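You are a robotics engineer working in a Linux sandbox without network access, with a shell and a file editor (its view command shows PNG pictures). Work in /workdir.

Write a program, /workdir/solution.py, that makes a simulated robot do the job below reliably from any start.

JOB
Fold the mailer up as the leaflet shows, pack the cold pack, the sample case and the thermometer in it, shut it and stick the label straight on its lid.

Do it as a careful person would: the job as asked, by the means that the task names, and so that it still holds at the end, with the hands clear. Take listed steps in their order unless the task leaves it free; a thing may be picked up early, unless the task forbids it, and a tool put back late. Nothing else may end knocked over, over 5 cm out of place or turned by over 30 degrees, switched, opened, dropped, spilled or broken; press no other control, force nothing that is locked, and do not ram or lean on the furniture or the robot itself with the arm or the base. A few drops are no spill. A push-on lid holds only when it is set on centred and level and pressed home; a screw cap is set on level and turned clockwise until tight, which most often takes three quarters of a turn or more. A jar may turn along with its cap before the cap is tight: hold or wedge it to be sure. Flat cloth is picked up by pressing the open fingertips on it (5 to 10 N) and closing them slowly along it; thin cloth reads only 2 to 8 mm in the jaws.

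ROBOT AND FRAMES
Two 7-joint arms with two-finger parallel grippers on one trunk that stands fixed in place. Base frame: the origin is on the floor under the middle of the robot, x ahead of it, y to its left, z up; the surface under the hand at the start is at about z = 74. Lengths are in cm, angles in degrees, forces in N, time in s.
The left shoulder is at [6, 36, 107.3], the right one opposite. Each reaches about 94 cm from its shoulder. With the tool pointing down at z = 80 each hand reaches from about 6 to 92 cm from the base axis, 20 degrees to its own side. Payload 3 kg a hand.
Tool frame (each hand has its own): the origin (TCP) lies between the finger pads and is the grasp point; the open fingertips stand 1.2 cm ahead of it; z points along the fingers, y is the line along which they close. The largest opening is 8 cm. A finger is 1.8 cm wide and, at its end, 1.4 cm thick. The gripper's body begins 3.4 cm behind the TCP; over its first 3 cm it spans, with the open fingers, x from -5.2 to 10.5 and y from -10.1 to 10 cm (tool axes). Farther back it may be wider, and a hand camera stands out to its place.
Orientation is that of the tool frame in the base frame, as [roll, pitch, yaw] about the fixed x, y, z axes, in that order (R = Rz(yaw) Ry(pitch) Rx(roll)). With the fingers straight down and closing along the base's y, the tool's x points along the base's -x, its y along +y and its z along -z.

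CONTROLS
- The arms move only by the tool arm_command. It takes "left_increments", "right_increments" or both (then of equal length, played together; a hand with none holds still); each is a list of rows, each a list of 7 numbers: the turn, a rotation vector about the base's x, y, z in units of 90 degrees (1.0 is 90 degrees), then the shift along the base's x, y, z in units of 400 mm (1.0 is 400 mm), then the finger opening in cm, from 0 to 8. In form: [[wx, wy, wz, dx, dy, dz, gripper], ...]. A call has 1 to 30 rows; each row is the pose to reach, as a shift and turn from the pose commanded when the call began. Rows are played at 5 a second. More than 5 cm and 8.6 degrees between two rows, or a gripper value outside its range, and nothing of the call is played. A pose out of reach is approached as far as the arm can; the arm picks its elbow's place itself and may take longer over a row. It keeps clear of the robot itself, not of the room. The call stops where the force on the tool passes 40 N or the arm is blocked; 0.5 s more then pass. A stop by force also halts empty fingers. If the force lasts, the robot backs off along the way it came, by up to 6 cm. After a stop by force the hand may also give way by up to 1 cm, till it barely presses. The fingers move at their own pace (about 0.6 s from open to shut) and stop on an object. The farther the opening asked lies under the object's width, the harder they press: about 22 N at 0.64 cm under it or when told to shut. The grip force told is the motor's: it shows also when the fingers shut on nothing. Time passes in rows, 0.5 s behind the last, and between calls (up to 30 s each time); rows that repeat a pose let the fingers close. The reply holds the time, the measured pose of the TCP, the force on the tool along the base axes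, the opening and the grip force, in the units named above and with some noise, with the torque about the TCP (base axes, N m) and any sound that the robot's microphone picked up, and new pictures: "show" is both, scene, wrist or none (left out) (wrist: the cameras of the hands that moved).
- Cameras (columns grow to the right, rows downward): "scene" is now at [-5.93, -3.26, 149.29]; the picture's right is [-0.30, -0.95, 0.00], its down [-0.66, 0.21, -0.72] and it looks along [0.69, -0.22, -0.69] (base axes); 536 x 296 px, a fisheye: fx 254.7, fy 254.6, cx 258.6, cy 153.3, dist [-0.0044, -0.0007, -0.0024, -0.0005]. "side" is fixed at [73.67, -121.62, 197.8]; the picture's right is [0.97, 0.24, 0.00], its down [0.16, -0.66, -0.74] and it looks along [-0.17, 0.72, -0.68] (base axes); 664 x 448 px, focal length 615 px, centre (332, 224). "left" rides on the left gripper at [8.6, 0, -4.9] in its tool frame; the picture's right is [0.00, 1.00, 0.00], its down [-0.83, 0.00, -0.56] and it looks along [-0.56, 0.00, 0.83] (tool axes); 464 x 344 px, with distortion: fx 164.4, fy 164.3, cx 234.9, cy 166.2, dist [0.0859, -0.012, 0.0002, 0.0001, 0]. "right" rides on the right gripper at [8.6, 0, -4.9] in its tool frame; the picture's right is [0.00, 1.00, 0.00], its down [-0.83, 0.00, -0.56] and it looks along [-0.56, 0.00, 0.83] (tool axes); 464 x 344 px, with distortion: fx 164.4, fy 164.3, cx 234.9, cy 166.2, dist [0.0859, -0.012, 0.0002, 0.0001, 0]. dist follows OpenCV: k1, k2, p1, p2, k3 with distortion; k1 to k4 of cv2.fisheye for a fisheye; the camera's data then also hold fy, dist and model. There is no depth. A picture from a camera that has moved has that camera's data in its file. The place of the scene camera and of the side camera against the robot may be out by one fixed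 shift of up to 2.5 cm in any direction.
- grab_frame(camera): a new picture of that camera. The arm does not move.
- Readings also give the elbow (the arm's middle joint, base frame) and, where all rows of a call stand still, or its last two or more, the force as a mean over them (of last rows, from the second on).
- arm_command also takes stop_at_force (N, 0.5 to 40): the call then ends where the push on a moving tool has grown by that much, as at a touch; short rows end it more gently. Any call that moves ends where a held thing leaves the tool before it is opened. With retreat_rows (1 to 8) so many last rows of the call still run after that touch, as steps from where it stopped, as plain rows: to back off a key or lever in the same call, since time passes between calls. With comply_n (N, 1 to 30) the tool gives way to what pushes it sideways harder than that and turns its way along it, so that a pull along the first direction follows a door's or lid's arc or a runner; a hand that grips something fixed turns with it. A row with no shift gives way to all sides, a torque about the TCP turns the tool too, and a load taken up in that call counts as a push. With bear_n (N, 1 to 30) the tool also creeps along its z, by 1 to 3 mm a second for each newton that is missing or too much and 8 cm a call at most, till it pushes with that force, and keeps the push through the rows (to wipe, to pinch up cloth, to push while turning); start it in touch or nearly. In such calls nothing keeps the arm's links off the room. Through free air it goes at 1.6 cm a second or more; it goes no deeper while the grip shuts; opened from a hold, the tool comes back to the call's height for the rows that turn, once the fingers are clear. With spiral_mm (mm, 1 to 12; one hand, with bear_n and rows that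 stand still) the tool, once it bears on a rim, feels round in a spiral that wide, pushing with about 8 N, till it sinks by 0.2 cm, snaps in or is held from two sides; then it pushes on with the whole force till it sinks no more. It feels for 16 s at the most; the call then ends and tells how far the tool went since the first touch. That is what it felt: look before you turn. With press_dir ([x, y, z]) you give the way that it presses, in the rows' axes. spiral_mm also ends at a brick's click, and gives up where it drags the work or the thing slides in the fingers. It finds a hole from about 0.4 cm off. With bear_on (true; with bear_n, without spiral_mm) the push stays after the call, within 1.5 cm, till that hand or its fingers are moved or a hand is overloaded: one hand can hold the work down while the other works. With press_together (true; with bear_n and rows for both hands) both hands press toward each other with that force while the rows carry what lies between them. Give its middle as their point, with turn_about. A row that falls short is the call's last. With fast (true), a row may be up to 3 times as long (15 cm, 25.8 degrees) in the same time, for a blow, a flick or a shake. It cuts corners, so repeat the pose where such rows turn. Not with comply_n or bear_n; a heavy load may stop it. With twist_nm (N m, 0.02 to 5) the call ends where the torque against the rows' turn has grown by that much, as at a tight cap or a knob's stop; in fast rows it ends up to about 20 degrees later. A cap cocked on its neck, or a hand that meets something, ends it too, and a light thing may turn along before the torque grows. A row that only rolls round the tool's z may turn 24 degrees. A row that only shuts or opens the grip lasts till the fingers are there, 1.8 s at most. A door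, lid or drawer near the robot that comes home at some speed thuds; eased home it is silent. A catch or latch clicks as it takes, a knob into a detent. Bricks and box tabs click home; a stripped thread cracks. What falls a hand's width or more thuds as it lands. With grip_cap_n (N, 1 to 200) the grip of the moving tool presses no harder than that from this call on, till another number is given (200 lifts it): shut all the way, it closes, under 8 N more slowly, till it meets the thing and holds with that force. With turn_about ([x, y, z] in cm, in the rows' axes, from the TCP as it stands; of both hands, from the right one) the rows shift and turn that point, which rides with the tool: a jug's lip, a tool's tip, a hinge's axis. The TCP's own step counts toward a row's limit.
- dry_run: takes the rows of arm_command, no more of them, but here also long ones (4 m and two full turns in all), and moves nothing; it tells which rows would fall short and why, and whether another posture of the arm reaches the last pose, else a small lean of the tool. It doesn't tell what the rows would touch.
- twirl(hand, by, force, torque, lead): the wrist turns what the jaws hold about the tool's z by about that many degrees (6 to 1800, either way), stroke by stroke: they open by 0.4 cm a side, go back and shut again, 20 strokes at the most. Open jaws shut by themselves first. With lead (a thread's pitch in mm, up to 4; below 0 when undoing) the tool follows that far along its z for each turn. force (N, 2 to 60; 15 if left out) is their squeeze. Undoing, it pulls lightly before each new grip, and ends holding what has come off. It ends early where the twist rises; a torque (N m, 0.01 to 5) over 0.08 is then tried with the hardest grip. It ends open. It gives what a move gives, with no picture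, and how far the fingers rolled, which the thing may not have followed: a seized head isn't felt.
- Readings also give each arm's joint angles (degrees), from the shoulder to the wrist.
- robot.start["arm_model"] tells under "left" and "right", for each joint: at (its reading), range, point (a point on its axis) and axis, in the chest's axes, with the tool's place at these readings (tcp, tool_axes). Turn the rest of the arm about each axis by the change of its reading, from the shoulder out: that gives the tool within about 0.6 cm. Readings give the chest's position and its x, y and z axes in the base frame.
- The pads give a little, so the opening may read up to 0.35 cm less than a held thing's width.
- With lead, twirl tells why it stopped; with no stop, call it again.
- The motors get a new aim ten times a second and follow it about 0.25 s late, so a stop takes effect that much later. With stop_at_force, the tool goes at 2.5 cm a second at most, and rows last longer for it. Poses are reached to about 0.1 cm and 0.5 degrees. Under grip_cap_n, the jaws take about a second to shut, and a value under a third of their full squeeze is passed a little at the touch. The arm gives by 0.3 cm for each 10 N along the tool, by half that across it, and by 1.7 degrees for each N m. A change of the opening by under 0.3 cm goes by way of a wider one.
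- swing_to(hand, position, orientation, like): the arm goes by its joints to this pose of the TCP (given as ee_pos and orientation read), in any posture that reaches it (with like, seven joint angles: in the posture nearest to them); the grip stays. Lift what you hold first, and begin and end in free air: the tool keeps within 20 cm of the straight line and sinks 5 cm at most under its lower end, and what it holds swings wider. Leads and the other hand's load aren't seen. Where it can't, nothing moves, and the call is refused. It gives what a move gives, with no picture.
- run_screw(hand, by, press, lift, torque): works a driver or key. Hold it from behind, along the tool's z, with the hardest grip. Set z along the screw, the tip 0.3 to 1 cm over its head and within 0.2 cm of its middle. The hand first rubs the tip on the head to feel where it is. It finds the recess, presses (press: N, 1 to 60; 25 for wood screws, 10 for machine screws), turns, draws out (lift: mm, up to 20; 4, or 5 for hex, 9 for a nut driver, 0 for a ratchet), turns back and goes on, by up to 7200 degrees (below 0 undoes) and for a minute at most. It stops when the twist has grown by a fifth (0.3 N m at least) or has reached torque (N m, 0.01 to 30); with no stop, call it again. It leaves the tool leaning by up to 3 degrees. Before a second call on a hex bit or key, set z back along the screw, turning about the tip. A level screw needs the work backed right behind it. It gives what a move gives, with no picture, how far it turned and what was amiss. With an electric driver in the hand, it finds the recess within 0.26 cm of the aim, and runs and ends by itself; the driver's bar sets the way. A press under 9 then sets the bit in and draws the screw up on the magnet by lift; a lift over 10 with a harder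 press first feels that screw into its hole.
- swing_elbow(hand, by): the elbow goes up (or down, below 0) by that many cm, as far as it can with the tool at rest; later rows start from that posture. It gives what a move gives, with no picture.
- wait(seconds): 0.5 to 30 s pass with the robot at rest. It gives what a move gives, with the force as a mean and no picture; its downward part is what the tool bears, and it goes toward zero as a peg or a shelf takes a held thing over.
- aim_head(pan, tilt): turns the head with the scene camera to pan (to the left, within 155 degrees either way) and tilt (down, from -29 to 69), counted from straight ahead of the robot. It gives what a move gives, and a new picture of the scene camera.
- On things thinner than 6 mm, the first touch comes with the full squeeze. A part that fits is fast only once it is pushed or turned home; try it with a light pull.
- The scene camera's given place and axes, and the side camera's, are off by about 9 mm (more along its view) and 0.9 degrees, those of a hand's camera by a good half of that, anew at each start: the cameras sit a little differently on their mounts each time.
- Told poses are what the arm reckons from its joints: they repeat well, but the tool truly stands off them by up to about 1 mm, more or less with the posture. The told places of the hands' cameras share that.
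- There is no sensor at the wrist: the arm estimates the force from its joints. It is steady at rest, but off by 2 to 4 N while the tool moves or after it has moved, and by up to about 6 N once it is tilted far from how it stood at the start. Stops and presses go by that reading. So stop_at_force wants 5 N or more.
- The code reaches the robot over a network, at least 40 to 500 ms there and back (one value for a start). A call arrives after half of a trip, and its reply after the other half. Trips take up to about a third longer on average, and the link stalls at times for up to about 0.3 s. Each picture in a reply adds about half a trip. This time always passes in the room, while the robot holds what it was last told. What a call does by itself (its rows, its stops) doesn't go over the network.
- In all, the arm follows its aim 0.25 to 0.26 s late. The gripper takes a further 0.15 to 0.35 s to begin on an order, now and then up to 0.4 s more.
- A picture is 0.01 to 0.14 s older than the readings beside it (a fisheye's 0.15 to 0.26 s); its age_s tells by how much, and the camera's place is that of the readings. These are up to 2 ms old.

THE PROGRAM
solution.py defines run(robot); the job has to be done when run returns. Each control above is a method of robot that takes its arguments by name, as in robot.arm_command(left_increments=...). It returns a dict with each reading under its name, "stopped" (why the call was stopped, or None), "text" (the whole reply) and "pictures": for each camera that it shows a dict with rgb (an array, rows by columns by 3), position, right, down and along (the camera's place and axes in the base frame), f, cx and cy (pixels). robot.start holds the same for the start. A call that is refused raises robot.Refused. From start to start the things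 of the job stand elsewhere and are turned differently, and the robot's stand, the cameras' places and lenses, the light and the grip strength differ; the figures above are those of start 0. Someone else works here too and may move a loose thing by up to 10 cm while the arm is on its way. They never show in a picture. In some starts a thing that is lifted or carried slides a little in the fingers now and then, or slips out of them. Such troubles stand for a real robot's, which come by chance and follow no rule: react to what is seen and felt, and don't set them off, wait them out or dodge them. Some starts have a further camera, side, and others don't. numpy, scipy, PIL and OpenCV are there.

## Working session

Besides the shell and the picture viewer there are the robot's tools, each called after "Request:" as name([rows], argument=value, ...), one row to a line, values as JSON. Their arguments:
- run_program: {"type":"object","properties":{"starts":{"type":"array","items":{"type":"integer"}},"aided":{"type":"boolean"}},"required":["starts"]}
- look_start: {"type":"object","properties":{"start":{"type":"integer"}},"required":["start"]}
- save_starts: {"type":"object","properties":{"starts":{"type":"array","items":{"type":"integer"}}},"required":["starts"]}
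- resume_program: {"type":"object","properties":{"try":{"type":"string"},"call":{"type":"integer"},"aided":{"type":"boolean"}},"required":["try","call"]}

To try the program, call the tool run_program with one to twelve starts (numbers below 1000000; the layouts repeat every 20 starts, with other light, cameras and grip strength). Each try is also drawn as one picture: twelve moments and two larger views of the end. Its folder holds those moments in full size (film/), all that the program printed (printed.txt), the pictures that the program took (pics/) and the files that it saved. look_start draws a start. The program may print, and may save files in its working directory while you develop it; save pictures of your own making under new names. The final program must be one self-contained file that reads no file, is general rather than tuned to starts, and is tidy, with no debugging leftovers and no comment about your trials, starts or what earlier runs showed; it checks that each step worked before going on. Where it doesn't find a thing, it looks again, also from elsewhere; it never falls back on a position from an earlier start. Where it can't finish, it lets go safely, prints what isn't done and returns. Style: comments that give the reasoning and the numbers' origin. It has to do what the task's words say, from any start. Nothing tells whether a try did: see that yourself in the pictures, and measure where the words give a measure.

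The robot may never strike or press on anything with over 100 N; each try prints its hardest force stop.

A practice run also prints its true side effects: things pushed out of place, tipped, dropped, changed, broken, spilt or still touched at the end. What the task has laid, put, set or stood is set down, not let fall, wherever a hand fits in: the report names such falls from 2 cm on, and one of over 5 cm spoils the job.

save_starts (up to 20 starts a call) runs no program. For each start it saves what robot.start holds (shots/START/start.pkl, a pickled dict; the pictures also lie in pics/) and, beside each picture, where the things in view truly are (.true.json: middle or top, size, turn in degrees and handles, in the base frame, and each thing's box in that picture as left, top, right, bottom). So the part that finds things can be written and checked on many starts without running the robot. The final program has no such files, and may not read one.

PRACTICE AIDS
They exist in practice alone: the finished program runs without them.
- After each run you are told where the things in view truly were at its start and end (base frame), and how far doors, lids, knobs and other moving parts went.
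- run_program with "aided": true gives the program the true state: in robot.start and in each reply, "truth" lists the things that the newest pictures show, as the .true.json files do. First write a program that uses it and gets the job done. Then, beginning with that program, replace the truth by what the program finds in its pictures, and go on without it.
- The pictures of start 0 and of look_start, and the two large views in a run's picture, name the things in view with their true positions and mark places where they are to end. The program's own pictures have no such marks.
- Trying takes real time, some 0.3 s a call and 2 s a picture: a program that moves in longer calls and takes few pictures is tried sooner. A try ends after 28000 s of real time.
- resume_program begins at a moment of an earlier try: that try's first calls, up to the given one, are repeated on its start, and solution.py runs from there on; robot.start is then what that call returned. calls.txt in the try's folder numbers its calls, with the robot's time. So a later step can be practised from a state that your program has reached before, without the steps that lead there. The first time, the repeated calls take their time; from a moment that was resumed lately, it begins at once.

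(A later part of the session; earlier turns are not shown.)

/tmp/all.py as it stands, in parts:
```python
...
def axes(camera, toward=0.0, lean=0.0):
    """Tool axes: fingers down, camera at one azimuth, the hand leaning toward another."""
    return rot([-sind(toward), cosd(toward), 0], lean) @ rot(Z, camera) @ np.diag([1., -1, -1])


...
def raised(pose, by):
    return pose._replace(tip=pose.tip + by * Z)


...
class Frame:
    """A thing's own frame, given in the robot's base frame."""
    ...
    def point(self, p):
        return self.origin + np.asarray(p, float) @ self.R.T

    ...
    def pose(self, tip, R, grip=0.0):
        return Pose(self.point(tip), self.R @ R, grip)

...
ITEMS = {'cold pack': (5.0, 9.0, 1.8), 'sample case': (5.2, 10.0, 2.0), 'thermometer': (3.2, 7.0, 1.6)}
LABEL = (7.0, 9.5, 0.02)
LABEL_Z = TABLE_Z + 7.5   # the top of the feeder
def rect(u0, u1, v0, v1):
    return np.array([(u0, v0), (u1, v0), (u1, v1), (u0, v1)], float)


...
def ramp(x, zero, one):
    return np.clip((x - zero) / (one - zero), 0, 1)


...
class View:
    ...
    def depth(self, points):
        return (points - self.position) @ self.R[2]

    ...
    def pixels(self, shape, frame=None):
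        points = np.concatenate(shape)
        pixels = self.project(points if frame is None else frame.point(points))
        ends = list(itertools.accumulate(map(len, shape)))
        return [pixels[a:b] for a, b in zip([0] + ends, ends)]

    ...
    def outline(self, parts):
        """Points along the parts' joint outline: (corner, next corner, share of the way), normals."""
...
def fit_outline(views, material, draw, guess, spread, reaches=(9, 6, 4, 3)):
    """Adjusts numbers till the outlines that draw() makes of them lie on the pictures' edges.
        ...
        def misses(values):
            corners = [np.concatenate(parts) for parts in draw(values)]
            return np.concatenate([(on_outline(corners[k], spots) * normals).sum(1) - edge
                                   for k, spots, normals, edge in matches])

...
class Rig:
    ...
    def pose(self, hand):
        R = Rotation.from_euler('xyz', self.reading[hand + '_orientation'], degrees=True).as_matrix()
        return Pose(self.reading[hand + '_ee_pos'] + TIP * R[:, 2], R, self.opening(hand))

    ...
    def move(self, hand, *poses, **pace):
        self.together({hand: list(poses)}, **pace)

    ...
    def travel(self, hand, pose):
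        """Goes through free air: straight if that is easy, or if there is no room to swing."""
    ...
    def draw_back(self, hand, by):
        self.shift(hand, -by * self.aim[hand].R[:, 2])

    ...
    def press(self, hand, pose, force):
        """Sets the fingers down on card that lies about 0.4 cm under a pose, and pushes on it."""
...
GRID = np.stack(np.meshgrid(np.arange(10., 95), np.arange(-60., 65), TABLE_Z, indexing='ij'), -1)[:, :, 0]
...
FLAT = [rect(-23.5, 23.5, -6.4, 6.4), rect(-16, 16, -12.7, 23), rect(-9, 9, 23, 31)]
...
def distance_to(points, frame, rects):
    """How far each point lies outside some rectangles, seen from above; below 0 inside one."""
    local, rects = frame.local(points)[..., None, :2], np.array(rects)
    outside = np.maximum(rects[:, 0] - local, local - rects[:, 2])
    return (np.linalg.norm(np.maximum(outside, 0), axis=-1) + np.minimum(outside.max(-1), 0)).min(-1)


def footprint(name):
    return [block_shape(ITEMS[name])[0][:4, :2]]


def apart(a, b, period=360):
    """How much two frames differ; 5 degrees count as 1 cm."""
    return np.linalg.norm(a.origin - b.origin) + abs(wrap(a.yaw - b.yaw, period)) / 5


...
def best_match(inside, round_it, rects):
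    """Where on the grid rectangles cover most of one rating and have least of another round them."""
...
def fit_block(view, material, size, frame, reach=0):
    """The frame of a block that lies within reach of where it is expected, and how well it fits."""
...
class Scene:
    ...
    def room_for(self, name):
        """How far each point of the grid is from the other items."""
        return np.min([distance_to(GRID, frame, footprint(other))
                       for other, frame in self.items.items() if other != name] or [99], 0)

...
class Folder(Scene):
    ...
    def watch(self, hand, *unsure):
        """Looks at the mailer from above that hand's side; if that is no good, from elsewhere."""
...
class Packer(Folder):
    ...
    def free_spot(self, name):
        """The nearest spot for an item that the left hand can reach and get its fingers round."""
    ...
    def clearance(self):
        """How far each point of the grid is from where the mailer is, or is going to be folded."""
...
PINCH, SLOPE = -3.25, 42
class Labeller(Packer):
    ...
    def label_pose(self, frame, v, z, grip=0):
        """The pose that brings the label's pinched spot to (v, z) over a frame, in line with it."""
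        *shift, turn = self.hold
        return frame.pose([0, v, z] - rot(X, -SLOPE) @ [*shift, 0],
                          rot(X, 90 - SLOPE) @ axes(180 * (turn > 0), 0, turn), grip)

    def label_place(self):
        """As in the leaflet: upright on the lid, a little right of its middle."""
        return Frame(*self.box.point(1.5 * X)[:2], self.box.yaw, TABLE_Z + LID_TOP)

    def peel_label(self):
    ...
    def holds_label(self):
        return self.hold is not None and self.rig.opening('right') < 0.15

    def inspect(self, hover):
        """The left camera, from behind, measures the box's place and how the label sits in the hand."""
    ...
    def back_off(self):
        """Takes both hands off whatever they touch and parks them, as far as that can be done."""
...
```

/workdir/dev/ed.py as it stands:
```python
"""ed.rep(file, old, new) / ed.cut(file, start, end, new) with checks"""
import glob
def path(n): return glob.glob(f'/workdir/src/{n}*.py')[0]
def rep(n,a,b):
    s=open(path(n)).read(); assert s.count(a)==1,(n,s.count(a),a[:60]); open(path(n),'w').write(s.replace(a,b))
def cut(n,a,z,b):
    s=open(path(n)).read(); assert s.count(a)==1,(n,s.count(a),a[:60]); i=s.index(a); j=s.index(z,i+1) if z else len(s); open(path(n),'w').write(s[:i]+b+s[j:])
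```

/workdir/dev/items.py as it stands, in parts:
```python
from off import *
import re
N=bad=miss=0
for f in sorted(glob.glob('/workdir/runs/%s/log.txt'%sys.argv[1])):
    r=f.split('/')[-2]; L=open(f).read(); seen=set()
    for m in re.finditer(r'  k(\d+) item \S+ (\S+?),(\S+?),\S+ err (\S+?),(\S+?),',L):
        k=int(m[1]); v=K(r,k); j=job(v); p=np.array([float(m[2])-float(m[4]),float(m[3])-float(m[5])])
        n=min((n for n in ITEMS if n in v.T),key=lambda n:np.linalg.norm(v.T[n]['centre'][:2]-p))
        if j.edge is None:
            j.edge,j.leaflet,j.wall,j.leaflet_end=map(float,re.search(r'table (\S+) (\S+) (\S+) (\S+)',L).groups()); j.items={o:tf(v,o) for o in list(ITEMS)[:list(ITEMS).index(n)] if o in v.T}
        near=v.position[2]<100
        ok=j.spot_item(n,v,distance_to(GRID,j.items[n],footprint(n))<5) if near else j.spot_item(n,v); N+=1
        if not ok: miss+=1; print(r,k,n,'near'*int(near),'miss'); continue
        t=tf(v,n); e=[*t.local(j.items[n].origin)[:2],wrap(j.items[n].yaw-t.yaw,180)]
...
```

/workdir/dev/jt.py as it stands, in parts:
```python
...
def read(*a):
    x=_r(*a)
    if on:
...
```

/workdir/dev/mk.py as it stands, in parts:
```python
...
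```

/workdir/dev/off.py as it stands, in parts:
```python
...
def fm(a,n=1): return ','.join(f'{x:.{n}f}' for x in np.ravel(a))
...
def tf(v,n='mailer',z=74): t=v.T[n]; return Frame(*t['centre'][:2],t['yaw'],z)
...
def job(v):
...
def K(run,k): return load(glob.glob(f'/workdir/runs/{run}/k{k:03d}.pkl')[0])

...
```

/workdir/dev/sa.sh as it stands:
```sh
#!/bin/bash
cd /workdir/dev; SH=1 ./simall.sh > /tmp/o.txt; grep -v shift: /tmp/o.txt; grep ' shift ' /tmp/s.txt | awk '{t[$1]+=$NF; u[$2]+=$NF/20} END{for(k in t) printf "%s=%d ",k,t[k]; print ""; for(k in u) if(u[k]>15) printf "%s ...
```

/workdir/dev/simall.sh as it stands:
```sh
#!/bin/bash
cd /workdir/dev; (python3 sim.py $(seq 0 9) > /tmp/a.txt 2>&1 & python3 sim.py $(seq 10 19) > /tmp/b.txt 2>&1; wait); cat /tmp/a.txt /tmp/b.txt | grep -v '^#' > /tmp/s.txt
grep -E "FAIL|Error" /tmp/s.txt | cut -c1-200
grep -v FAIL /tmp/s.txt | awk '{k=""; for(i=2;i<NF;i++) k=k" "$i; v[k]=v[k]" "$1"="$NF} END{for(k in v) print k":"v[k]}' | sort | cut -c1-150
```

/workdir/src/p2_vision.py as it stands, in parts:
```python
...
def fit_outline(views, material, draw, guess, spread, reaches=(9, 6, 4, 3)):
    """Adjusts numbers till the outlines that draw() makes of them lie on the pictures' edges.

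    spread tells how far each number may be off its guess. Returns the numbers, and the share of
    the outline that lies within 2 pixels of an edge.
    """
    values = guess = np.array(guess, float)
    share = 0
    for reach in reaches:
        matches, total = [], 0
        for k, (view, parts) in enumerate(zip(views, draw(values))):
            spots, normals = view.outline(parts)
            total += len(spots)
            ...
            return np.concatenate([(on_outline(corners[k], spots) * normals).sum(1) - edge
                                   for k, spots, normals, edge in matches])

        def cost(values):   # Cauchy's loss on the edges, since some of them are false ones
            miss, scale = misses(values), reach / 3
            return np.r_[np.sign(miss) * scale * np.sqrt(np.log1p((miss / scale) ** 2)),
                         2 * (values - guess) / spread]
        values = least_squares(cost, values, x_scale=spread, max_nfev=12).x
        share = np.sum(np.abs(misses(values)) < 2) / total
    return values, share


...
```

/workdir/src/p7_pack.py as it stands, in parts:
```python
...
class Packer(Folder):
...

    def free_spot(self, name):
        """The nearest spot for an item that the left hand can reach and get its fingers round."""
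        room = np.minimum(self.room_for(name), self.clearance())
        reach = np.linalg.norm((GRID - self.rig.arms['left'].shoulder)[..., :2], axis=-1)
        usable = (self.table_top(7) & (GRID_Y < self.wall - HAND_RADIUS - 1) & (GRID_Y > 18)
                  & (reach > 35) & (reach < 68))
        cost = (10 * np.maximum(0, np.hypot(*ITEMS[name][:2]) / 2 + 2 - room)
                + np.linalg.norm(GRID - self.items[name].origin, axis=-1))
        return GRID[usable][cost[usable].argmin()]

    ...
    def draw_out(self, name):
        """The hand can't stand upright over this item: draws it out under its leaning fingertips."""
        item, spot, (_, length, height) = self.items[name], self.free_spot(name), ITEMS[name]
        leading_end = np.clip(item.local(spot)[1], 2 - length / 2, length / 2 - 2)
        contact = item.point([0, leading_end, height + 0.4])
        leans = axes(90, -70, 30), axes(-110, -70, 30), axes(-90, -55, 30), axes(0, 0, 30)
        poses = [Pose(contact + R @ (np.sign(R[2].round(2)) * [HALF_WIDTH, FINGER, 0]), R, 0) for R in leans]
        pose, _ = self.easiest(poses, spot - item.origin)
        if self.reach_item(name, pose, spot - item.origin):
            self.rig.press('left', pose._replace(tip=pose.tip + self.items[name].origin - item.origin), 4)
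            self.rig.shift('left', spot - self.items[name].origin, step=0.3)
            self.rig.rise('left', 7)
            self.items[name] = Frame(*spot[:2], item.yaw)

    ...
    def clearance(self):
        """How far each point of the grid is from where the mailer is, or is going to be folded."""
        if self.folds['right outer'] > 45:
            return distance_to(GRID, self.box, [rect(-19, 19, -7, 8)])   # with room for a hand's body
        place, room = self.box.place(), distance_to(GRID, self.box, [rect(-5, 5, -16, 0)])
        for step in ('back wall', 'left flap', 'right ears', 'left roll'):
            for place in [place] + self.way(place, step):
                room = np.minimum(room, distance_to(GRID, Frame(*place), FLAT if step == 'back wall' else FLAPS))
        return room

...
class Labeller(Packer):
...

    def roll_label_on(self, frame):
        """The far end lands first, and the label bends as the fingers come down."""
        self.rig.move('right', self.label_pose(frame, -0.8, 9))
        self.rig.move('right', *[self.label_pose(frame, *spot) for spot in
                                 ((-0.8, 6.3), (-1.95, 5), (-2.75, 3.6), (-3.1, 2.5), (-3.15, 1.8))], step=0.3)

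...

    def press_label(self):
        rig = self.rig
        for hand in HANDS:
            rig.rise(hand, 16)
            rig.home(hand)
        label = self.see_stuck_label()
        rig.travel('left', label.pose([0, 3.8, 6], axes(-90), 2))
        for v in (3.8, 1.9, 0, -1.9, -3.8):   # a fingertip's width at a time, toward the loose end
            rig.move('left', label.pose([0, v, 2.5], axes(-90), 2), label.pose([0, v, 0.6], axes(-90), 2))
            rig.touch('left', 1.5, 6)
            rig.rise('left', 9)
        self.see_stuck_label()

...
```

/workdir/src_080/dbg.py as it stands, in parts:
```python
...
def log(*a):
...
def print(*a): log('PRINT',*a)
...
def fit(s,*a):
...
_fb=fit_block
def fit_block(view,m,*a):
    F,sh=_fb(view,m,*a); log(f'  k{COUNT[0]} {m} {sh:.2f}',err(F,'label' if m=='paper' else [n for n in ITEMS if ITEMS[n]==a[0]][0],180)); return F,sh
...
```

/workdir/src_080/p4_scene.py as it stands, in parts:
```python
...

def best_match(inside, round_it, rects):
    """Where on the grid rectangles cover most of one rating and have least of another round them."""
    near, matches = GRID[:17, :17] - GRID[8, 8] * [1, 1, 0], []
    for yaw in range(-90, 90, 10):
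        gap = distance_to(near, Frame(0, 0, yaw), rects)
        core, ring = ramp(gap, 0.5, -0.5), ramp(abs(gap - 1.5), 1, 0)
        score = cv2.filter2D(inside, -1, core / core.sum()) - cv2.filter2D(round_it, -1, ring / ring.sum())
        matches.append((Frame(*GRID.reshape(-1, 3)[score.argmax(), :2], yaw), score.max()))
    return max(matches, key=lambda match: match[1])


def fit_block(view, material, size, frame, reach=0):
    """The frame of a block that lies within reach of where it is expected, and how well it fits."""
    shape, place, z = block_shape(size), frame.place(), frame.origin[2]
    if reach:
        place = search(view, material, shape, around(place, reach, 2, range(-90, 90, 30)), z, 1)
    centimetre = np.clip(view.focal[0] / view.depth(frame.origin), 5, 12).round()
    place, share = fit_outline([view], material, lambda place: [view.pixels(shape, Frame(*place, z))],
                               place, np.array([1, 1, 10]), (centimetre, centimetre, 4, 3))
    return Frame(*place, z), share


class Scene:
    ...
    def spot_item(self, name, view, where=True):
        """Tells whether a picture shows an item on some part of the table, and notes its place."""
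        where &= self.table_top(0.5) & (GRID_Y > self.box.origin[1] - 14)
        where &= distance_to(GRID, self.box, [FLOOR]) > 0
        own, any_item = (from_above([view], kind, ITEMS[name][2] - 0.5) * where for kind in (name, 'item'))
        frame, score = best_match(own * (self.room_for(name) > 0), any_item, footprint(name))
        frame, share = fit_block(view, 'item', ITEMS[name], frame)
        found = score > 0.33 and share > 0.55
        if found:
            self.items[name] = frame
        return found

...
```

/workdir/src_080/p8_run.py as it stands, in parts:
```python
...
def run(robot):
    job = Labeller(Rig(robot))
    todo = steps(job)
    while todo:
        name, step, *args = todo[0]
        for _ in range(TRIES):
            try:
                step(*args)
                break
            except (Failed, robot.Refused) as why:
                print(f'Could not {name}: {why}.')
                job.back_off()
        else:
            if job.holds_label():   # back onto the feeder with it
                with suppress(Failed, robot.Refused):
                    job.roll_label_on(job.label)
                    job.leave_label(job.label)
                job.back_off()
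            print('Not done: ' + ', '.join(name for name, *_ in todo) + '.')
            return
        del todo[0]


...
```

```bash
cd /workdir/dev; cat > e.py <<'E'
from ed import *
cut('p4',"        frame, score = best_match(own","        if found:",'''        own *= self.room_for(name) > 0
        guesses = best_matches(own, any_item, footprint(name)) + [self.items.get(name)]
        frame, share = max((fit_block(view, 'item', ITEMS[name], guess) for guess in guesses if guess),
                           key=lambda fit: fit[1] + rating(fit[0]))
        found = rating(frame) > 0.3 and share > 0.6
''')
rep('p4','''        """Tells whether a picture shows an item on some part of the table, and notes its place."""
''','''        """Tells whether a picture shows an item on some part of the table, and notes its place."""
        def rating(frame):
            return np.average(own, weights=ramp(distance_to(GRID, frame, footprint(name)), 0, -0.5) + 1e-9)
''')
cut('p4',"def best_match(inside","def fit_block",'''def best_matches(inside, round_it, rects):
    """Where rectangles cover most of one rating and have least of another round them, for each 60 degrees."""
    near, matches = GRID[:17, :17] - GRID[8, 8] * [1, 1, 0], []
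    for yaw in range(-90, 90, 10):
        gap = distance_to(near, Frame(0, 0, yaw), rects)
        core, ring = ramp(gap, 0.5, -0.5), ramp(abs(gap - 1.5), 1, 0)
        score = cv2.filter2D(inside, -1, core / core.sum()) - cv2.filter2D(round_it, -1, ring / ring.sum())
        matches.append((score.max(), *GRID.reshape(-1, 3)[score.argmax(), :2], yaw))
    return [Frame(*max(matches[k:k + 6])[1:]) for k in (0, 6, 12)]


''')
cut('p4',"    centimetre = np.clip(","    return Frame(*place, z), share",'''    # From close by, rounded edges lie several pixels inside the block's outline.
    scale = np.clip(view.focal[0] / view.depth(frame.origin) / 7, 1, 3)
    place, share = fit_outline([view], material, lambda place: [view.pixels(shape, Frame(*place, z))],
                               place, np.array([1, 1, 20]), np.round(scale * np.array([6, 6, 4, 3])))
''')
rep('p2',"np.abs(misses(values)) < 2)","np.abs(misses(values)) < reach * 2 / 3)")
rep('p2',"the outline that lies within 2 pixels of an edge.","the outline that lies on an edge, to two thirds of the last reach (pixels).")
rep('p7',"def free_spot(self, name):","def free_spot(self, name, room):")
rep('p7',"room = np.minimum(self.room_for(name), self.clearance())","room = np.minimum(self.room_for(name), room)")
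rep('p7',"""        item, spot, (_, length, height) = self.items[name], self.free_spot(name), ITEMS[name]
""","""        item, (_, length, height) = self.items[name], ITEMS[name]
        mailer = FLAT if self.folds['right outer'] < 45 else [rect(-19, 19, -7, 8)]   # with room for a hand
        spot = self.free_spot(name, distance_to(GRID, self.box, mailer))
""")
rep('p7',"""        if self.folds['right outer'] > 45:
            return distance_to(GRID, self.box, [rect(-19, 19, -7, 8)])   # with room for a hand's body
""","")
rep('p7',"self.free_spot(name)\n","self.free_spot(name, room)\n")
cut('p7',"    def roll_label_on","    def press_label",'''    def stick_label(self):
        """The far end lands first, and the label bends as the fingers come down."""
        rig, place = self.rig, self.label_place()
        rig.travel('right', self.label_pose(place, -0.8, 9))
        rig.move('right', *[self.label_pose(place, *spot) for spot in
                            ((-0.8, 6.3), (-1.95, 5), (-2.75, 3.6), (-3.1, 2.5), (-3.15, 1.8))], step=0.3)
        # The glue clings to the lower finger too, so the other hand pins the far end down first.
        pin = place.pose([0, 3.1, 1.2], axes(90, 90, 35), 1.5)
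        rig.travel('left', raised(pin, 6))
        rig.press('left', pin, 5)
        rig.move('right', self.label_pose(place, -2.75, 2.25, 1.2), rest=3)
        rig.move('right', self.label_pose(place, -8, 2.25, 1.2), step=0.25)
        self.hold = None
        rig.draw_back('right', 6)
        rig.draw_back('left', 16)

    def lay_label(self):
        if not self.holds_label():
            self.watch('left')
            self.peel_label()
        for _ in range(3):
            place = self.label_place()
            hover = Frame(*place.point(2.25 * Y)[:2], place.yaw, place.origin[2] + 10)
            self.rig.travel('right', self.label_pose(hover, PINCH, 0))
            u, v, turn = self.inspect(hover)
            self.hold = np.add(self.hold, (u, v, -turn))
            if apart(place, self.label_place()) < 1 and abs(turn) < 5:
                break
        self.stick_label()

''')
cut('p8',"            if job.holds_label():","                job.back_off()\n            print",'''            if job.holds_label():   # it only comes off the finger by being stuck down
                with suppress(Failed, robot.Refused):
                    job.stick_label()
''')
E
python3 e.py; python3 items.py '0[78][05]*'; cat > labels.py <<'E'
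from off import *
import re,off
for f in sorted(glob.glob('/workdir/runs/%s/log.txt'%sys.argv[1])):
    r=f.split('/')[-2]; L=open(f).read(); out=[]
    for m in re.finditer(r'  k(\d+) paper (\S+)',L):
        v=K(r,int(m[1])); j=job(v)
        if 'label' not in v.T: continue
        z=v.T['label']['centre'][2]; t=tf(v,'label',LABEL_Z if z>81 else 80.5)
        F,sh=fit_block(v,'paper',LABEL,j.label if z>81 else j.label_place(),4 if z>81 else 2); out.append(f'{m[2]}>{sh:.2f}/{apart(F,t,180):.1f}')
    for k in [int(m) for m in re.findall(r'  fit .*\n  k(\d+)l',L)][:3]:
        v=K(r,k); j=job(v); place=j.label_place(); hover=Frame(*place.point(2.25*Y)[:2],place.yaw,place.origin[2]+10)
        j.rig.look_at=lambda *a:v; j.see_box=lambda v:True; fo=off.fit_outline
        def spy(*a): x=fo(*a); out.append(f'[{fm(x[0])} {x[1]:.2f}]'); return x[0],1
        off.fit_outline=spy; j.inspect(hover); off.fit_outline=fo
    print(r,*out)
E
python3 labels.py '0[78][05]*'
```

```text
075_start41 9 sample case  miss
075_start41 10 sample case  miss
080_start41 9 sample case  miss
080_start41 10 sample case  miss
080_start43 9 thermometer  miss
080_start43 10 thermometer  miss
080_start45 13 sample case near miss
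080_start45 16 thermometer near miss
080_start48 9 thermometer  -0.2,-0.0,9.5
080_start51 75 thermometer near miss
131 miss 9 bad 1
070_start24 0.96>0.96/0.2 [0.1,1.1,-0.1,7.2 1.00]
075_start40 0.95>0.95/0.4
075_start41 0.96>0.96/0.1
075_start42 1.00>0.99/0.3
075_start45 0.99>0.99/0.2
075_start47 0.89>0.89/0.2
075_start49 0.96>0.96/0.2
080_start40 0.96>0.96/0.3 0.96>0.96/0.3 1.00>1.00/0.1 1.00>1.00/0.1 [-0.1,0.9,0.6,8.1 1.00]
080_start41 0.96>0.96/0.1 0.96>0.96/0.1 1.00>1.00/0.2 1.00>1.00/0.2 [0.1,0.4,0.3,0.0 1.00]
080_start42 0.94>0.93/0.2 1.00>1.00/0.3 1.00>1.00/0.2 1.00>1.00/0.2 [0.2,1.0,-0.2,8.2 1.00]
080_start43 0.96>0.96/0.1 0.97>0.97/0.2 0.82>0.97/0.2 0.88>0.99/0.1 [0.2,1.1,0.4,7.9 0.94]
080_start45 0.96>0.96/0.2 0.97>0.97/0.2 1.00>1.00/0.1 1.00>1.00/0.1 [0.1,0.4,1.2,-0.4 1.00] [-0.1,0.5,-0.7,7.5 1.00] [0.0,0.4,-0.3,5.7 1.00]
080_start47 0.92>0.92/0.1
080_start48 0.97>0.97/0.0 0.97>0.97/0.0 1.00>1.00/0.1 1.00>1.00/0.1 [0.0,0.9,-0.1,8.1 1.00]
080_start51 0.93>0.93/0.2 0.93>0.93/0.2 [0.1,1.1,-0.1,7.5 1.00] [0.0,0.6,1.2,0.3 1.00] [0.2,0.6,-0.5,5.7 1.00]
```

```bash
cd /workdir/dev; ./sa.sh 2>&1 | cut -c1-220 | head -40
```

```text
 lift_front_wall:1315 near: 3=12.1
 lift_front_wall:1316 near: 1=12.3 2=12.9 3=11.5 4=12.4 6=12.8 7=12.9 8=12.8 9=13.0 12=12.8 13=12.9 14=11.6 15=12.7 16=12.9 17=12.2 19=11.8
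 lift_front_wall:1319 near: 3=12.5
 lock_left_side:1495 tilt_front:1226 l q6: 8=3.9
 lock_right_side:1510 roll_flap:1415 near: 7=13.0 15=13.0
 pack:1674 draw_out:1588 l own: 7=11.1
 pack:1674 draw_out:1588 l q4: 7=2.5
 pack:1674 draw_out:1588 l q7: 7=3.0
0=663 1=442 2=685 3=767 4=279 5=433 6=544 7=1166 8=670 9=732 10=479 11=1052 12=530 13=541 14=576 15=500 16=370 17=318 18=744 19=463 
fold_back_wall:1344=19 fold_tuck:1727=30 press_label:1869=21 lock_right_side:1510=56 lift_front_wall:1316=22 shut_lid:1755=18 fold_left_ears:1471=40 fold_right_ears:1501=159 pack:1674=70 fold_back_wall:1343=90 00:40:19
```

```bash
cd /workdir; T=3 dev/mk.py
```

```text
(no output)
```

Request:
run_program(starts=[44,46,47,49,50,52,53,14,56,57,58,59], aided=true)

```text
start 44: the program ran to its end; ended at 1034 s after 584 calls; force stops 0; side effects: none; picture: runs/081_start44/film.png
truly, at the start (base frame, cm): mailer middle [38.1, -4.2, 74.1], turned -112.0 degrees; cold pack middle [60.7, 26.3, 74.9], turned -154.0 degrees; mailer inside top [38.5, -4.4, 74.3], turned -112.0 degrees; sample case middle [42.6, 44.2, 75.0], turned 91.0 degrees; thermometer middle [42.0, 27.4, 74.8], turned 145.0 degrees; label middle [57.4, -38.0, 81.5], turned -80.0 degrees; mailer left inner wall middle [45.9, 14.7, 74.1], turned to 0.0 degrees (shut 90.0, open 0.0); mailer left wall top middle [44.6, 11.5, 74.1], turned to 0.0 degrees (shut 90.0, open 0.0); mailer left outer wall middle [43.2, 8.3, 74.1], turned to 0.0 degrees (shut 90.0, open 0.0); mailer left front ear middle [34.3, 11.2, 74.1], turned to -0.0 degrees (shut 90.0, open 0.0); mailer right lid wing middle [51.4, -22.2, 74.1], turned to 0.0 degrees (shut 90.0, open 0.0); mailer lid middle [55.6, -11.4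, 74.1], turned to -0.0 degrees (shut 90.0, open 0.0); mailer tuck flap middle [64.0, -14.9, 74.1], turned to -0.0 degrees (shut 90.0, open 0.0); label feeder middle [60.9, -37.4, 77.7], turned -80.0 degrees; mailer left back ear middle [51.7, 4.1, 74.1], turned to 0.0 degrees (shut 90.0, open 0.0); mailer right back ear middle [42.0, -19.7, 74.1], turned to 0.0 degrees (shut 90.0, open 0.0)
truly, at the end (base frame, cm): mailer middle [47.0, 0.7, 74.1], turned -90.0 degrees; cold pack middle [47.6, -4.0, 75.2], turned -91.0 degrees; mailer inside top [47.4, 0.7, 74.3], turned -90.0 degrees; sample case middle [47.6, 5.4, 75.3], turned -90.0 degrees; thermometer middle [47.4, 0.7, 75.1], turned 89.0 degrees; label middle [46.9, -0.8, 80.4], turned -91.0 degrees; label feeder middle [60.9, -37.4, 77.7], turned -80.0 degrees; mailer left wall top middle [47.0, 10.8, 80.5], turned to 80.0 degrees (shut 90.0, open 0.0); mailer right wall top middle [47.0, -9.3, 80.5], turned to 79.8 degrees (shut 90.0, open 0.0); mailer left outer wall middle [47.0, 11.1, 77.3], turned to 89.6 degrees (shut 90.0, open 0.0); mailer left lid wing middle [47.2, 10.0, 77.9], turned to 89.1 degrees (shut 90.0, open 0.0); mailer left front ear middle [43.1, 10.8, 77.5], turned to 89.6 degrees (shut 90.0, open 0.0); mailer left inner wall middle [47.0, 10.4, 77.5], turned to 99.3 degrees (shut 90.0, open 0.0); mailer left back ear middle [50.6, 10.8, 77.2], turned to 89.6 degrees (shut 90.0, open 0.0); mailer right outer wall middle [47.0, -9.6, 77.3], turned to 89.6 degrees (shut 90.0, open 0.0); mailer right lid wing middle [47.2, -8.5, 77.9], turned to 89.8 degrees (shut 90.0, open 0.0)
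truly, parts that move: mailer left inner wall turns from 90 (shut) to 0 (open) degrees: 0 at the start, 0 to 110.5 on the way, 99.3 at the end; mailer left wall top turns from 90 (shut) to 0 (open) degrees: 0 at the start, 0 to 98.3 on the way, 80 at the end; mailer left outer wall turns from 90 (shut) to 0 (open) degrees: 0 at the start, -0.7 to 93.6 on the way, 89.6 at the end; mailer left front ear turns from 90 (shut) to 0 (open) degrees: -0 at the start, -0 to 169.3 on the way, 89.6 at the end; mailer right lid wing turns from 90 (shut) to 0 (open) degrees: 0 at the start, 0 to 169.2 on the way, 89.8 at the end; mailer lid turns from 90 (shut) to 0 (open) degrees: -0 at the start, -1.5 to 93.2 on the way, 93.2 at the end; mailer tuck flap turns from 90 (shut) to 0 (open) degrees: -0 at the start, -0.1 to 106.6 on the way, 86 at the end; mailer left back ear turns from 90 (shut) to 0 (open) degrees: 0 at the start, 0 to 170.2 on the way, 89.6 at the end

start 46: the program ran to its end; ended at 1008 s after 602 calls; force stops 1, the hardest at 40 N; side effects: none; picture: runs/081_start46/film.png
truly, at the start (base frame, cm): mailer middle [52.3, -3.5, 74.1], turned -109.0 degrees; cold pack middle [63.7, 27.9, 74.9], turned -93.0 degrees; mailer inside top [52.6, -3.6, 74.3], turned -109.0 degrees; sample case middle [43.5, 34.8, 75.0], turned -151.0 degrees; thermometer middle [54.0, 37.6, 74.8], turned -83.0 degrees; label middle [63.7, -34.1, 81.5], turned -110.0 degrees; mailer right back ear middle [57.0, -18.7, 74.1], turned to 0.0 degrees (shut 90.0, open 0.0); mailer right lid wing middle [66.6, -20.6, 74.1], turned to 0.0 degrees (shut 90.0, open 0.0); mailer back wall middle [61.3, -6.6, 74.1], turned to -0.0 degrees (shut 90.0, open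 0.0); mailer right outer wall middle [47.9, -16.3, 74.1], turned to 0.0 degrees (shut 90.0, open 0.0); mailer lid middle [70.2, -9.6, 74.1], turned to -0.0 degrees (shut 90.0, open 0.0); mailer right wall top middle [46.8, -19.6, 74.1], turned to 0.0 degrees (shut 90.0, open 0.0); label feeder middle [67.0, -35.3, 77.7], turned -110.0 degrees; mailer right inner wall middle [45.7, -22.8, 74.1], turned to 0.0 degrees (shut 90.0, open 0.0); mailer tuck flap middle [78.7, -12.5, 74.1], turned to -0.0 degrees (shut 90.0, open 0.0); mailer right front ear middle [39.2, -12.6, 74.1], turned to -0.0 degrees (shut 90.0, open 0.0)
truly, at the end (base frame, cm): mailer middle [48.2, -3.2, 74.1], turned -90.0 degrees; cold pack middle [48.4, -8.0, 75.2], turned 90.0 degrees; mailer inside top [48.6, -3.2, 74.3], turned -90.0 degrees; sample case middle [48.9, 1.5, 75.3], turned -91.0 degrees; thermometer middle [48.4, -3.2, 75.1], turned -91.0 degrees; label middle [47.8, -4.7, 80.4], turned -90.0 degrees; mailer right wall top middle [48.1, -13.2, 80.5], turned to 80.4 degrees (shut 90.0, open 0.0); mailer right outer wall middle [48.1, -13.6, 77.3], turned to 89.6 degrees (shut 90.0, open 0.0); mailer right front ear middle [44.3, -13.2, 77.5], turned to 89.6 degrees (shut 90.0, open 0.0); mailer right lid wing middle [48.4, -12.4, 77.9], turned to 90.0 degrees (shut 90.0, open 0.0); mailer right inner wall middle [48.1, -12.9, 77.5], turned to 98.8 degrees (shut 90.0, open 0.0); mailer right back ear middle [51.7, -13.3, 77.2], turned to 89.6 degrees (shut 90.0, open 0.0); label feeder middle [67.0, -35.3, 77.7], turned -110.0 degrees; mailer left wall top middle [48.3, 6.8, 80.5], turned to 79.7 degrees (shut 90.0, open 0.0); mailer left outer wall middle [48.3, 7.1, 77.3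], turned to 89.6 degrees (shut 90.0, open 0.0); mailer left front ear middle [44.4, 6.8, 77.5], turned to 89.5 degrees (shut 90.0, open 0.0)
truly, parts that move: mailer right back ear turns from 90 (shut) to 0 (open) degrees: 0 at the start, 0 to 163.4 on the way, 89.6 at the end; mailer right lid wing turns from 90 (shut) to 0 (open) degrees: 0 at the start, 0 to 165.5 on the way, 90 at the end; mailer back wall turns from 90 (shut) to 0 (open) degrees: -0 at the start, -0 to 136.1 on the way, 88.6 at the end; mailer right outer wall turns from 90 (shut) to 0 (open) degrees: 0 at the start, -0.7 to 90.4 on the way, 89.6 at the end; mailer lid turns from 90 (shut) to 0 (open) degrees: -0 at the start, -1.4 to 93.6 on the way, 93.6 at the end; mailer right wall top turns from 90 (shut) to 0 (open) degrees: 0 at the start, -0.1 to 98.2 on the way, 80.4 at the end; mailer right inner wall turns from 90 (shut) to 0 (open) degrees: 0 at the start, -0.1 to 114.8 on the way, 98.8 at the end; mailer tuck flap turns from 90 (shut) to 0 (open) degrees: -0 at the start, -0 to 107.4 on the way, 85.6 at the end

start 47: the program ran to its end; ended at 1059 s after 638 calls; force stops 0; side effects: none; picture: runs/081_start47/film.png
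truly, at the start (base frame, cm): mailer middle [33.6, -3.5, 74.1], turned -101.0 degrees; cold pack middle [55.7, 29.5, 74.9], turned 17.0 degrees; mailer inside top [34.0, -3.5, 74.3], turned -101.0 degrees; sample case middle [29.1, 49.3, 75.0], turned -103.0 degrees; thermometer middle [27.1, 37.9, 74.8], turned 59.0 degrees; label middle [35.0, -34.9, 81.5], turned -88.0 degrees; mailer lid middle [52.2, -7.0, 74.1], turned to -0.0 degrees (shut 90.0, open 0.0); mailer back wall middle [43.0, -5.3, 74.1], turned to -0.0 degrees (shut 90.0, open 0.0); mailer left lid wing middle [54.5, 4.3, 74.1], turned to 0.0 degrees (shut 90.0, open 0.0); mailer left back ear middle [45.3, 7.4, 74.1], turned to 0.0 degrees (shut 90.0, open 0.0); mailer tuck flap middle [61.1, -8.7, 74.1], turned to -0.0 degrees (shut 90.0, open 0.0); mailer right lid wing middle [50.2, -18.4, 74.1], turned to 0.0 degrees (shut 90.0, open 0.0); mailer right back ear middle [40.5, -17.9, 74.1], turned to 0.0 degrees (shut 90.0, open 0.0); mailer left inner wall middle [37.5, 16.6, 74.1], turned to 0.0 degrees (shut 90.0, open 0.0); mailer left outer wall middle [36.2, 9.8, 74.1], turned to 0.0 degrees (shut 90.0, open 0.0); mailer right outer wall middle [31.1, -16.7, 74.1], turned to 0.0 degrees (shut 90.0, open 0.0)
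truly, at the end (base frame, cm): mailer middle [47.5, -2.9, 74.1], turned -88.0 degrees; label middle [46.8, -4.0, 80.4], turned -87.0 degrees; label feeder middle [38.6, -34.8, 77.7], turned -88.0 degrees; mailer right wall top middle [47.9, -12.9, 80.5], turned to 80.4 degrees (shut 90.0, open 0.0); mailer right outer wall middle [47.9, -13.2, 77.3], turned to 89.6 degrees (shut 90.0, open 0.0); mailer right front ear middle [44.0, -13.0, 77.5], turned to 89.9 degrees (shut 90.0, open 0.0); mailer right lid wing middle [48.2, -12.0, 77.9], turned to 90.5 degrees (shut 90.0, open 0.0); mailer right inner wall middle [47.9, -12.5, 77.5], turned to 98.9 degrees (shut 90.0, open 0.0); mailer left wall top middle [47.1, 7.2, 80.5], turned to 79.6 degrees (shut 90.0, open 0.0); mailer left outer wall middle [47.1, 7.5, 77.3], turned to 89.6 degrees (shut 90.0, open 0.0); mailer left inner wall middle [47.1, 6.8, 77.5], turned to 99.7 degrees (shut 90.0, open 0.0); mailer left lid wing middle [47.5, 6.3, 77.9], turned to 90.2 degrees (shut 90.0, open 0.0); mailer left front ear middle [43.3, 7.0, 77.5], turned to 89.8 degrees (shut 90.0, open 0.0); mailer lid middle [47.9, -2.8, 80.2], turned to 94.3 degrees (shut 90.0, open 0.0); mailer tuck flap middle [41.6, -3.1, 77.2], turned to 84.8 degrees (shut 90.0, open 0.0); mailer front wall middle [40.8, -3.1, 77.3], turned to 83.8 degrees (shut 90.0, open 0.0)
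truly, parts that move: mailer lid turns from 90 (shut) to 0 (open) degrees: -0 at the start, -2.2 to 94.3 on the way, 94.3 at the end; mailer back wall turns from 90 (shut) to 0 (open) degrees: -0 at the start, -0 to 136.1 on the way, 87.8 at the end; mailer left lid wing turns from 90 (shut) to 0 (open) degrees: 0 at the start, 0 to 169.4 on the way, 90.2 at the end; mailer left back ear turns from 90 (shut) to 0 (open) degrees: 0 at the start, 0 to 170.5 on the way, 89.6 at the end; mailer tuck flap turns from 90 (shut) to 0 (open) degrees: -0 at the start, -0.4 to 106.8 on the way, 84.8 at the end; mailer right lid wing turns from 90 (shut) to 0 (open) degrees: 0 at the start, 0 to 170.7 on the way, 90.5 at the end; mailer right back ear turns from 90 (shut) to 0 (open) degrees: 0 at the start, 0 to 163.3 on the way, 89.6 at the end; mailer left inner wall turns from 90 (shut) to 0 (open) degrees: 0 at the start, 0 to 110.4 on the way, 99.7 at the end

start 49: the program ran to its end; ended at 977 s after 561 calls; force stops 0; side effects: none; picture: runs/081_start49/film.png
truly, at the start (base frame, cm): mailer middle [51.7, -2.7, 74.1], turned -85.0 degrees; cold pack middle [73.6, 22.5, 74.9], turned -68.0 degrees; mailer inside top [52.1, -2.6, 74.3], turned -85.0 degrees; sample case middle [61.6, 32.1, 75.0], turned -71.0 degrees; thermometer middle [43.3, 40.1, 74.8], turned -149.0 degrees; label middle [49.9, -40.9, 81.5], turned -92.0 degrees; mailer right back ear middle [62.2, -14.7, 74.1], turned to 0.0 degrees (shut 90.0, open 0.0); mailer left inner wall middle [49.9, 17.7, 74.1], turned to 0.0 degrees (shut 90.0, open 0.0); mailer right lid wing middle [71.7, -12.5, 74.1], turned to 0.0 degrees (shut 90.0, open 0.0); mailer right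 outer wall middle [52.9, -16.1, 74.1], turned to 0.0 degrees (shut 90.0, open 0.0); mailer right wall top middle [53.2, -19.6, 74.1], turned to 0.0 degrees (shut 90.0, open 0.0); mailer left wall top middle [50.2, 14.3, 74.1], turned to 0.0 degrees (shut 90.0, open 0.0); mailer back wall middle [61.2, -1.8, 74.1], turned to -0.0 degrees (shut 90.0, open 0.0); mailer right inner wall middle [53.5, -23.0, 74.1], turned to 0.0 degrees (shut 90.0, open 0.0); mailer lid middle [70.6, -1.0, 74.1], turned to 0.0 degrees (shut 90.0, open 0.0); mailer left outer wall middle [50.5, 10.8, 74.1], turned to 0.0 degrees (shut 90.0, open 0.0)
truly, at the end (base frame, cm): mailer middle [48.1, -3.3, 74.1], turned -90.0 degrees; cold pack middle [48.1, -8.0, 75.2], turned -89.0 degrees; mailer inside top [48.5, -3.3, 74.3], turned -90.0 degrees; sample case middle [48.2, 1.4, 75.3], turned -90.0 degrees; thermometer middle [48.2, -3.3, 75.1], turned 90.0 degrees; label middle [47.7, -5.0, 80.4], turned -90.0 degrees; label feeder middle [53.5, -41.1, 77.7], turned -92.0 degrees; mailer right wall top middle [48.1, -13.3, 80.5], turned to 80.4 degrees (shut 90.0, open 0.0); mailer right outer wall middle [48.1, -13.6, 77.3], turned to 89.6 degrees (shut 90.0, open 0.0); mailer right front ear middle [44.3, -13.3, 77.5], turned to 89.6 degrees (shut 90.0, open 0.0); mailer right lid wing middle [48.3, -12.5, 77.9], turned to 89.1 degrees (shut 90.0, open 0.0); mailer right inner wall middle [48.1, -12.9, 77.5], turned to 98.8 degrees (shut 90.0, open 0.0); mailer right back ear middle [51.7, -13.3, 77.2], turned to 89.6 degrees (shut 90.0, open 0.0); mailer left wall top middle [48.1, 6.8, 80.5], turned to 80.8 degrees (shut 90.0, open 0.0); mailer left outer wall middle [48.1, 7.1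, 77.3], turned to 89.6 degrees (shut 90.0, open 0.0); mailer left front ear middle [44.2, 6.7, 77.5], turned to 89.7 degrees (shut 90.0, open 0.0)
truly, parts that move: mailer right back ear turns from 90 (shut) to 0 (open) degrees: 0 at the start, 0 to 163.4 on the way, 89.6 at the end; mailer left inner wall turns from 90 (shut) to 0 (open) degrees: 0 at the start, 0 to 110.6 on the way, 98.4 at the end; mailer right lid wing turns from 90 (shut) to 0 (open) degrees: 0 at the start, 0 to 164.9 on the way, 89.1 at the end; mailer right outer wall turns from 90 (shut) to 0 (open) degrees: 0 at the start, -0.7 to 90.4 on the way, 89.6 at the end; mailer right wall top turns from 90 (shut) to 0 (open) degrees: 0 at the start, 0 to 97.2 on the way, 80.4 at the end; mailer left wall top turns from 90 (shut) to 0 (open) degrees: 0 at the start, 0 to 99.3 on the way, 80.8 at the end; mailer back wall turns from 90 (shut) to 0 (open) degrees: -0 at the start, -0 to 136.1 on the way, 89.6 at the end; mailer right inner wall turns from 90 (shut) to 0 (open) degrees: 0 at the start, 0 to 110.2 on the way, 98.8 at the end

start 50: the program ran to its end; ended at 1141 s after 607 calls; force stops 0; side effects: none; picture: runs/081_start50/film.png
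truly, at the start (base frame, cm): mailer middle [38.2, -2.8, 74.1], turned -74.0 degrees; cold pack middle [55.1, 36.8, 74.9], turned 100.0 degrees; mailer inside top [38.6, -2.7, 74.3], turned -74.0 degrees; sample case middle [37.5, 39.7, 75.0], turned 101.0 degrees; thermometer middle [56.4, 26.3, 74.8], turned -95.0 degrees; label middle [48.1, -35.0, 81.5], turned -103.0 degrees; mailer right back ear middle [50.8, -12.6, 74.1], turned to 0.0 degrees (shut 90.0, open 0.0); mailer back wall middle [47.4, -0.2, 74.1], turned to -0.0 degrees (shut 90.0, open 0.0); mailer right outer wall middle [41.9, -15.8, 74.1], turned to 0.0 degrees (shut 90.0, open 0.0); mailer right lid wing middle [59.7, -8.7, 74.1], turned to 0.0 degrees (shut 90.0, open 0.0); mailer right wall top middle [42.9, -19.1, 74.1], turned to 0.0 degrees (shut 90.0, open 0.0); mailer lid middle [56.4, 2.4, 74.1], turned to -0.0 degrees (shut 90.0, open 0.0); mailer left inner wall middle [32.6, 16.9, 74.1], turned to 0.0 degrees (shut 90.0, open 0.0); mailer left back ear middle [43.8, 12.2, 74.1], turned to 0.0 degrees (shut 90.0, open 0.0); mailer right inner wall middle [43.8, -22.4, 74.1], turned to 0.0 degrees (shut 90.0, open 0.0); mailer left lid wing middle [53.4, 13.5, 74.1], turned to 0.0 degrees (shut 90.0, open 0.0)
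truly, at the end (base frame, cm): mailer middle [47.9, -2.9, 74.1], turned -90.0 degrees; cold pack middle [48.1, -7.6, 75.2], turned 90.0 degrees; mailer inside top [48.3, -2.9, 74.3], turned -90.0 degrees; sample case middle [48.1, 2.0, 75.3], turned -90.0 degrees; thermometer middle [48.4, -2.8, 75.1], turned 89.0 degrees; label middle [47.5, -4.5, 80.4], turned -90.0 degrees; label feeder middle [51.6, -35.8, 77.7], turned -103.0 degrees; mailer right wall top middle [47.9, -12.9, 80.5], turned to 80.2 degrees (shut 90.0, open 0.0); mailer right outer wall middle [47.9, -13.2, 77.3], turned to 89.6 degrees (shut 90.0, open 0.0); mailer right front ear middle [44.1, -12.9, 77.5], turned to 89.6 degrees (shut 90.0, open 0.0); mailer right lid wing middle [48.1, -12.1, 77.9], turned to 89.1 degrees (shut 90.0, open 0.0); mailer right inner wall middle [47.9, -12.5, 77.5], turned to 99.0 degrees (shut 90.0, open 0.0); mailer right back ear middle [51.5, -12.9, 77.2], turned to 89.6 degrees (shut 90.0, open 0.0); mailer left wall top middle [48.0, 7.2, 80.5], turned to 80.4 degrees (shut 90.0, open 0.0); mailer left outer wall middle [48.0, 7.5, 77.3], turned to 89.6 degrees (shut 90.0, open 0.0); mailer left front ear middle [44.1, 7.2, 77.5], turned to 89.6 degrees (shut 90.0, open 0.0)
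truly, parts that move: mailer right back ear turns from 90 (shut) to 0 (open) degrees: 0 at the start, 0 to 163.6 on the way, 89.6 at the end; mailer back wall turns from 90 (shut) to 0 (open) degrees: -0 at the start, -0 to 135.8 on the way, 89 at the end; mailer right outer wall turns from 90 (shut) to 0 (open) degrees: 0 at the start, -0.5 to 90.6 on the way, 89.6 at the end; mailer right lid wing turns from 90 (shut) to 0 (open) degrees: 0 at the start, 0 to 169.2 on the way, 89.1 at the end; mailer right wall top turns from 90 (shut) to 0 (open) degrees: 0 at the start, 0 to 96 on the way, 80.2 at the end; mailer lid turns from 90 (shut) to 0 (open) degrees: -0 at the start, -1.2 to 93.1 on the way, 93.1 at the end; mailer left inner wall turns from 90 (shut) to 0 (open) degrees: 0 at the start, 0 to 110.4 on the way, 98.9 at the end; mailer left back ear turns from 90 (shut) to 0 (open) degrees: 0 at the start, 0 to 169 on the way, 89.6 at the end

start 52: the program ran to its end; ended at 800 s after 459 calls; force stops 3, the hardest at 49 N; side effects: none; picture: runs/081_start52/film.png
truly, at the start (base frame, cm): mailer middle [39.2, 4.1, 74.1], turned -113.0 degrees; cold pack middle [48.0, 34.2, 74.9], turned 38.0 degrees; mailer inside top [39.6, 3.9, 74.3], turned -113.0 degrees; sample case middle [38.7, 44.4, 75.0], turned 85.0 degrees; thermometer middle [49.7, 47.3, 74.8], turned 38.0 degrees; label middle [61.5, -30.8, 81.5], turned -80.0 degrees; mailer lid middle [56.7, -3.4, 74.1], turned to -0.0 degrees (shut 90.0, open 0.0); mailer right lid wing middle [52.2, -14.0, 74.1], turned to 0.0 degrees (shut 90.0, open 0.0); mailer tuck flap middle [65.0, -6.9, 74.1], turned to -0.0 degrees (shut 90.0, open 0.0); mailer back wall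 middle [48.0, 0.3, 74.1], turned to -0.0 degrees (shut 90.0, open 0.0); mailer right back ear middle [42.9, -11.4, 74.1], turned to 0.0 degrees (shut 90.0, open 0.0); mailer left lid wing middle [61.3, 7.2, 74.1], turned to 0.0 degrees (shut 90.0, open 0.0); label feeder middle [65.0, -30.1, 77.7], turned -80.0 degrees; mailer left inner wall middle [47.3, 22.9, 74.1], turned to 0.0 degrees (shut 90.0, open 0.0); mailer left back ear middle [53.0, 12.2, 74.1], turned to 0.0 degrees (shut 90.0, open 0.0); mailer right outer wall middle [33.9, -8.3, 74.1], turned to 0.0 degrees (shut 90.0, open 0.0)
truly, at the end (base frame, cm): mailer middle [46.5, 7.6, 74.1], turned -90.0 degrees; cold pack middle [58.1, 39.8, 74.9], turned 38.0 degrees; mailer inside top [46.9, 7.6, 74.3], turned -90.0 degrees; sample case middle [38.7, 44.4, 75.0], turned 85.0 degrees; thermometer middle [49.7, 47.3, 74.8], turned 38.0 degrees; label middle [61.5, -30.8, 81.5], turned -80.0 degrees; mailer left lid wing middle [52.6, 19.2, 86.8], turned to 0.3 degrees (shut 90.0, open 0.0); mailer tuck flap middle [52.4, 7.7, 95.7], turned to 0.0 degrees (shut 90.0, open 0.0); mailer left wall top middle [46.4, 17.7, 80.5], turned to 80.6 degrees (shut 90.0, open 0.0); mailer left outer wall middle [46.4, 18.0, 77.3], turned to 89.6 degrees (shut 90.0, open 0.0); mailer lid middle [52.6, 7.7, 86.7], turned to 0.0 degrees (shut 90.0, open 0.0); mailer left inner wall middle [46.4, 17.3, 77.5], turned to 98.6 degrees (shut 90.0, open 0.0); mailer left front ear middle [42.8, 17.7, 77.3], turned to 89.6 degrees (shut 90.0, open 0.0); label feeder middle [65.0, -30.1, 77.7], turned -80.0 degrees; mailer right lid wing middle [52.6, -3.9, 86.8], turned to 0.1 degrees (shut 90.0, open 0.0); mailer right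 wall top middle [46.5, -6.8, 79.1], turned to 63.6 degrees (shut 90.0, open 0.0)
truly, parts that move: mailer lid turns from 90 (shut) to 0 (open) degrees: -0 at the start, -0.4 to 2.2 on the way, 0 at the end; mailer right lid wing turns from 90 (shut) to 0 (open) degrees: 0 at the start, 0 to 0.1 on the way, 0.1 at the end; mailer tuck flap turns from 90 (shut) to 0 (open) degrees: -0 at the start, -0 to 0.1 on the way, 0 at the end; mailer back wall turns from 90 (shut) to 0 (open) degrees: -0 at the start, -0 to 136.1 on the way, 91.1 at the end; mailer right back ear turns from 90 (shut) to 0 (open) degrees: 0 at the start, 0 to 163.6 on the way, 89 at the end; mailer left lid wing turns from 90 (shut) to 0 (open) degrees: 0 at the start, 0 to 0.5 on the way, 0.3 at the end; mailer left inner wall turns from 90 (shut) to 0 (open) degrees: 0 at the start, 0 to 112.9 on the way, 98.6 at the end; mailer left back ear turns from 90 (shut) to 0 (open) degrees: 0 at the start, 0 to 170.5 on the way, 89.6 at the end

start 53: the program ran to its end; ended at 365 s after 164 calls; force stops 0; side effects: none; picture: runs/081_start53/film.png
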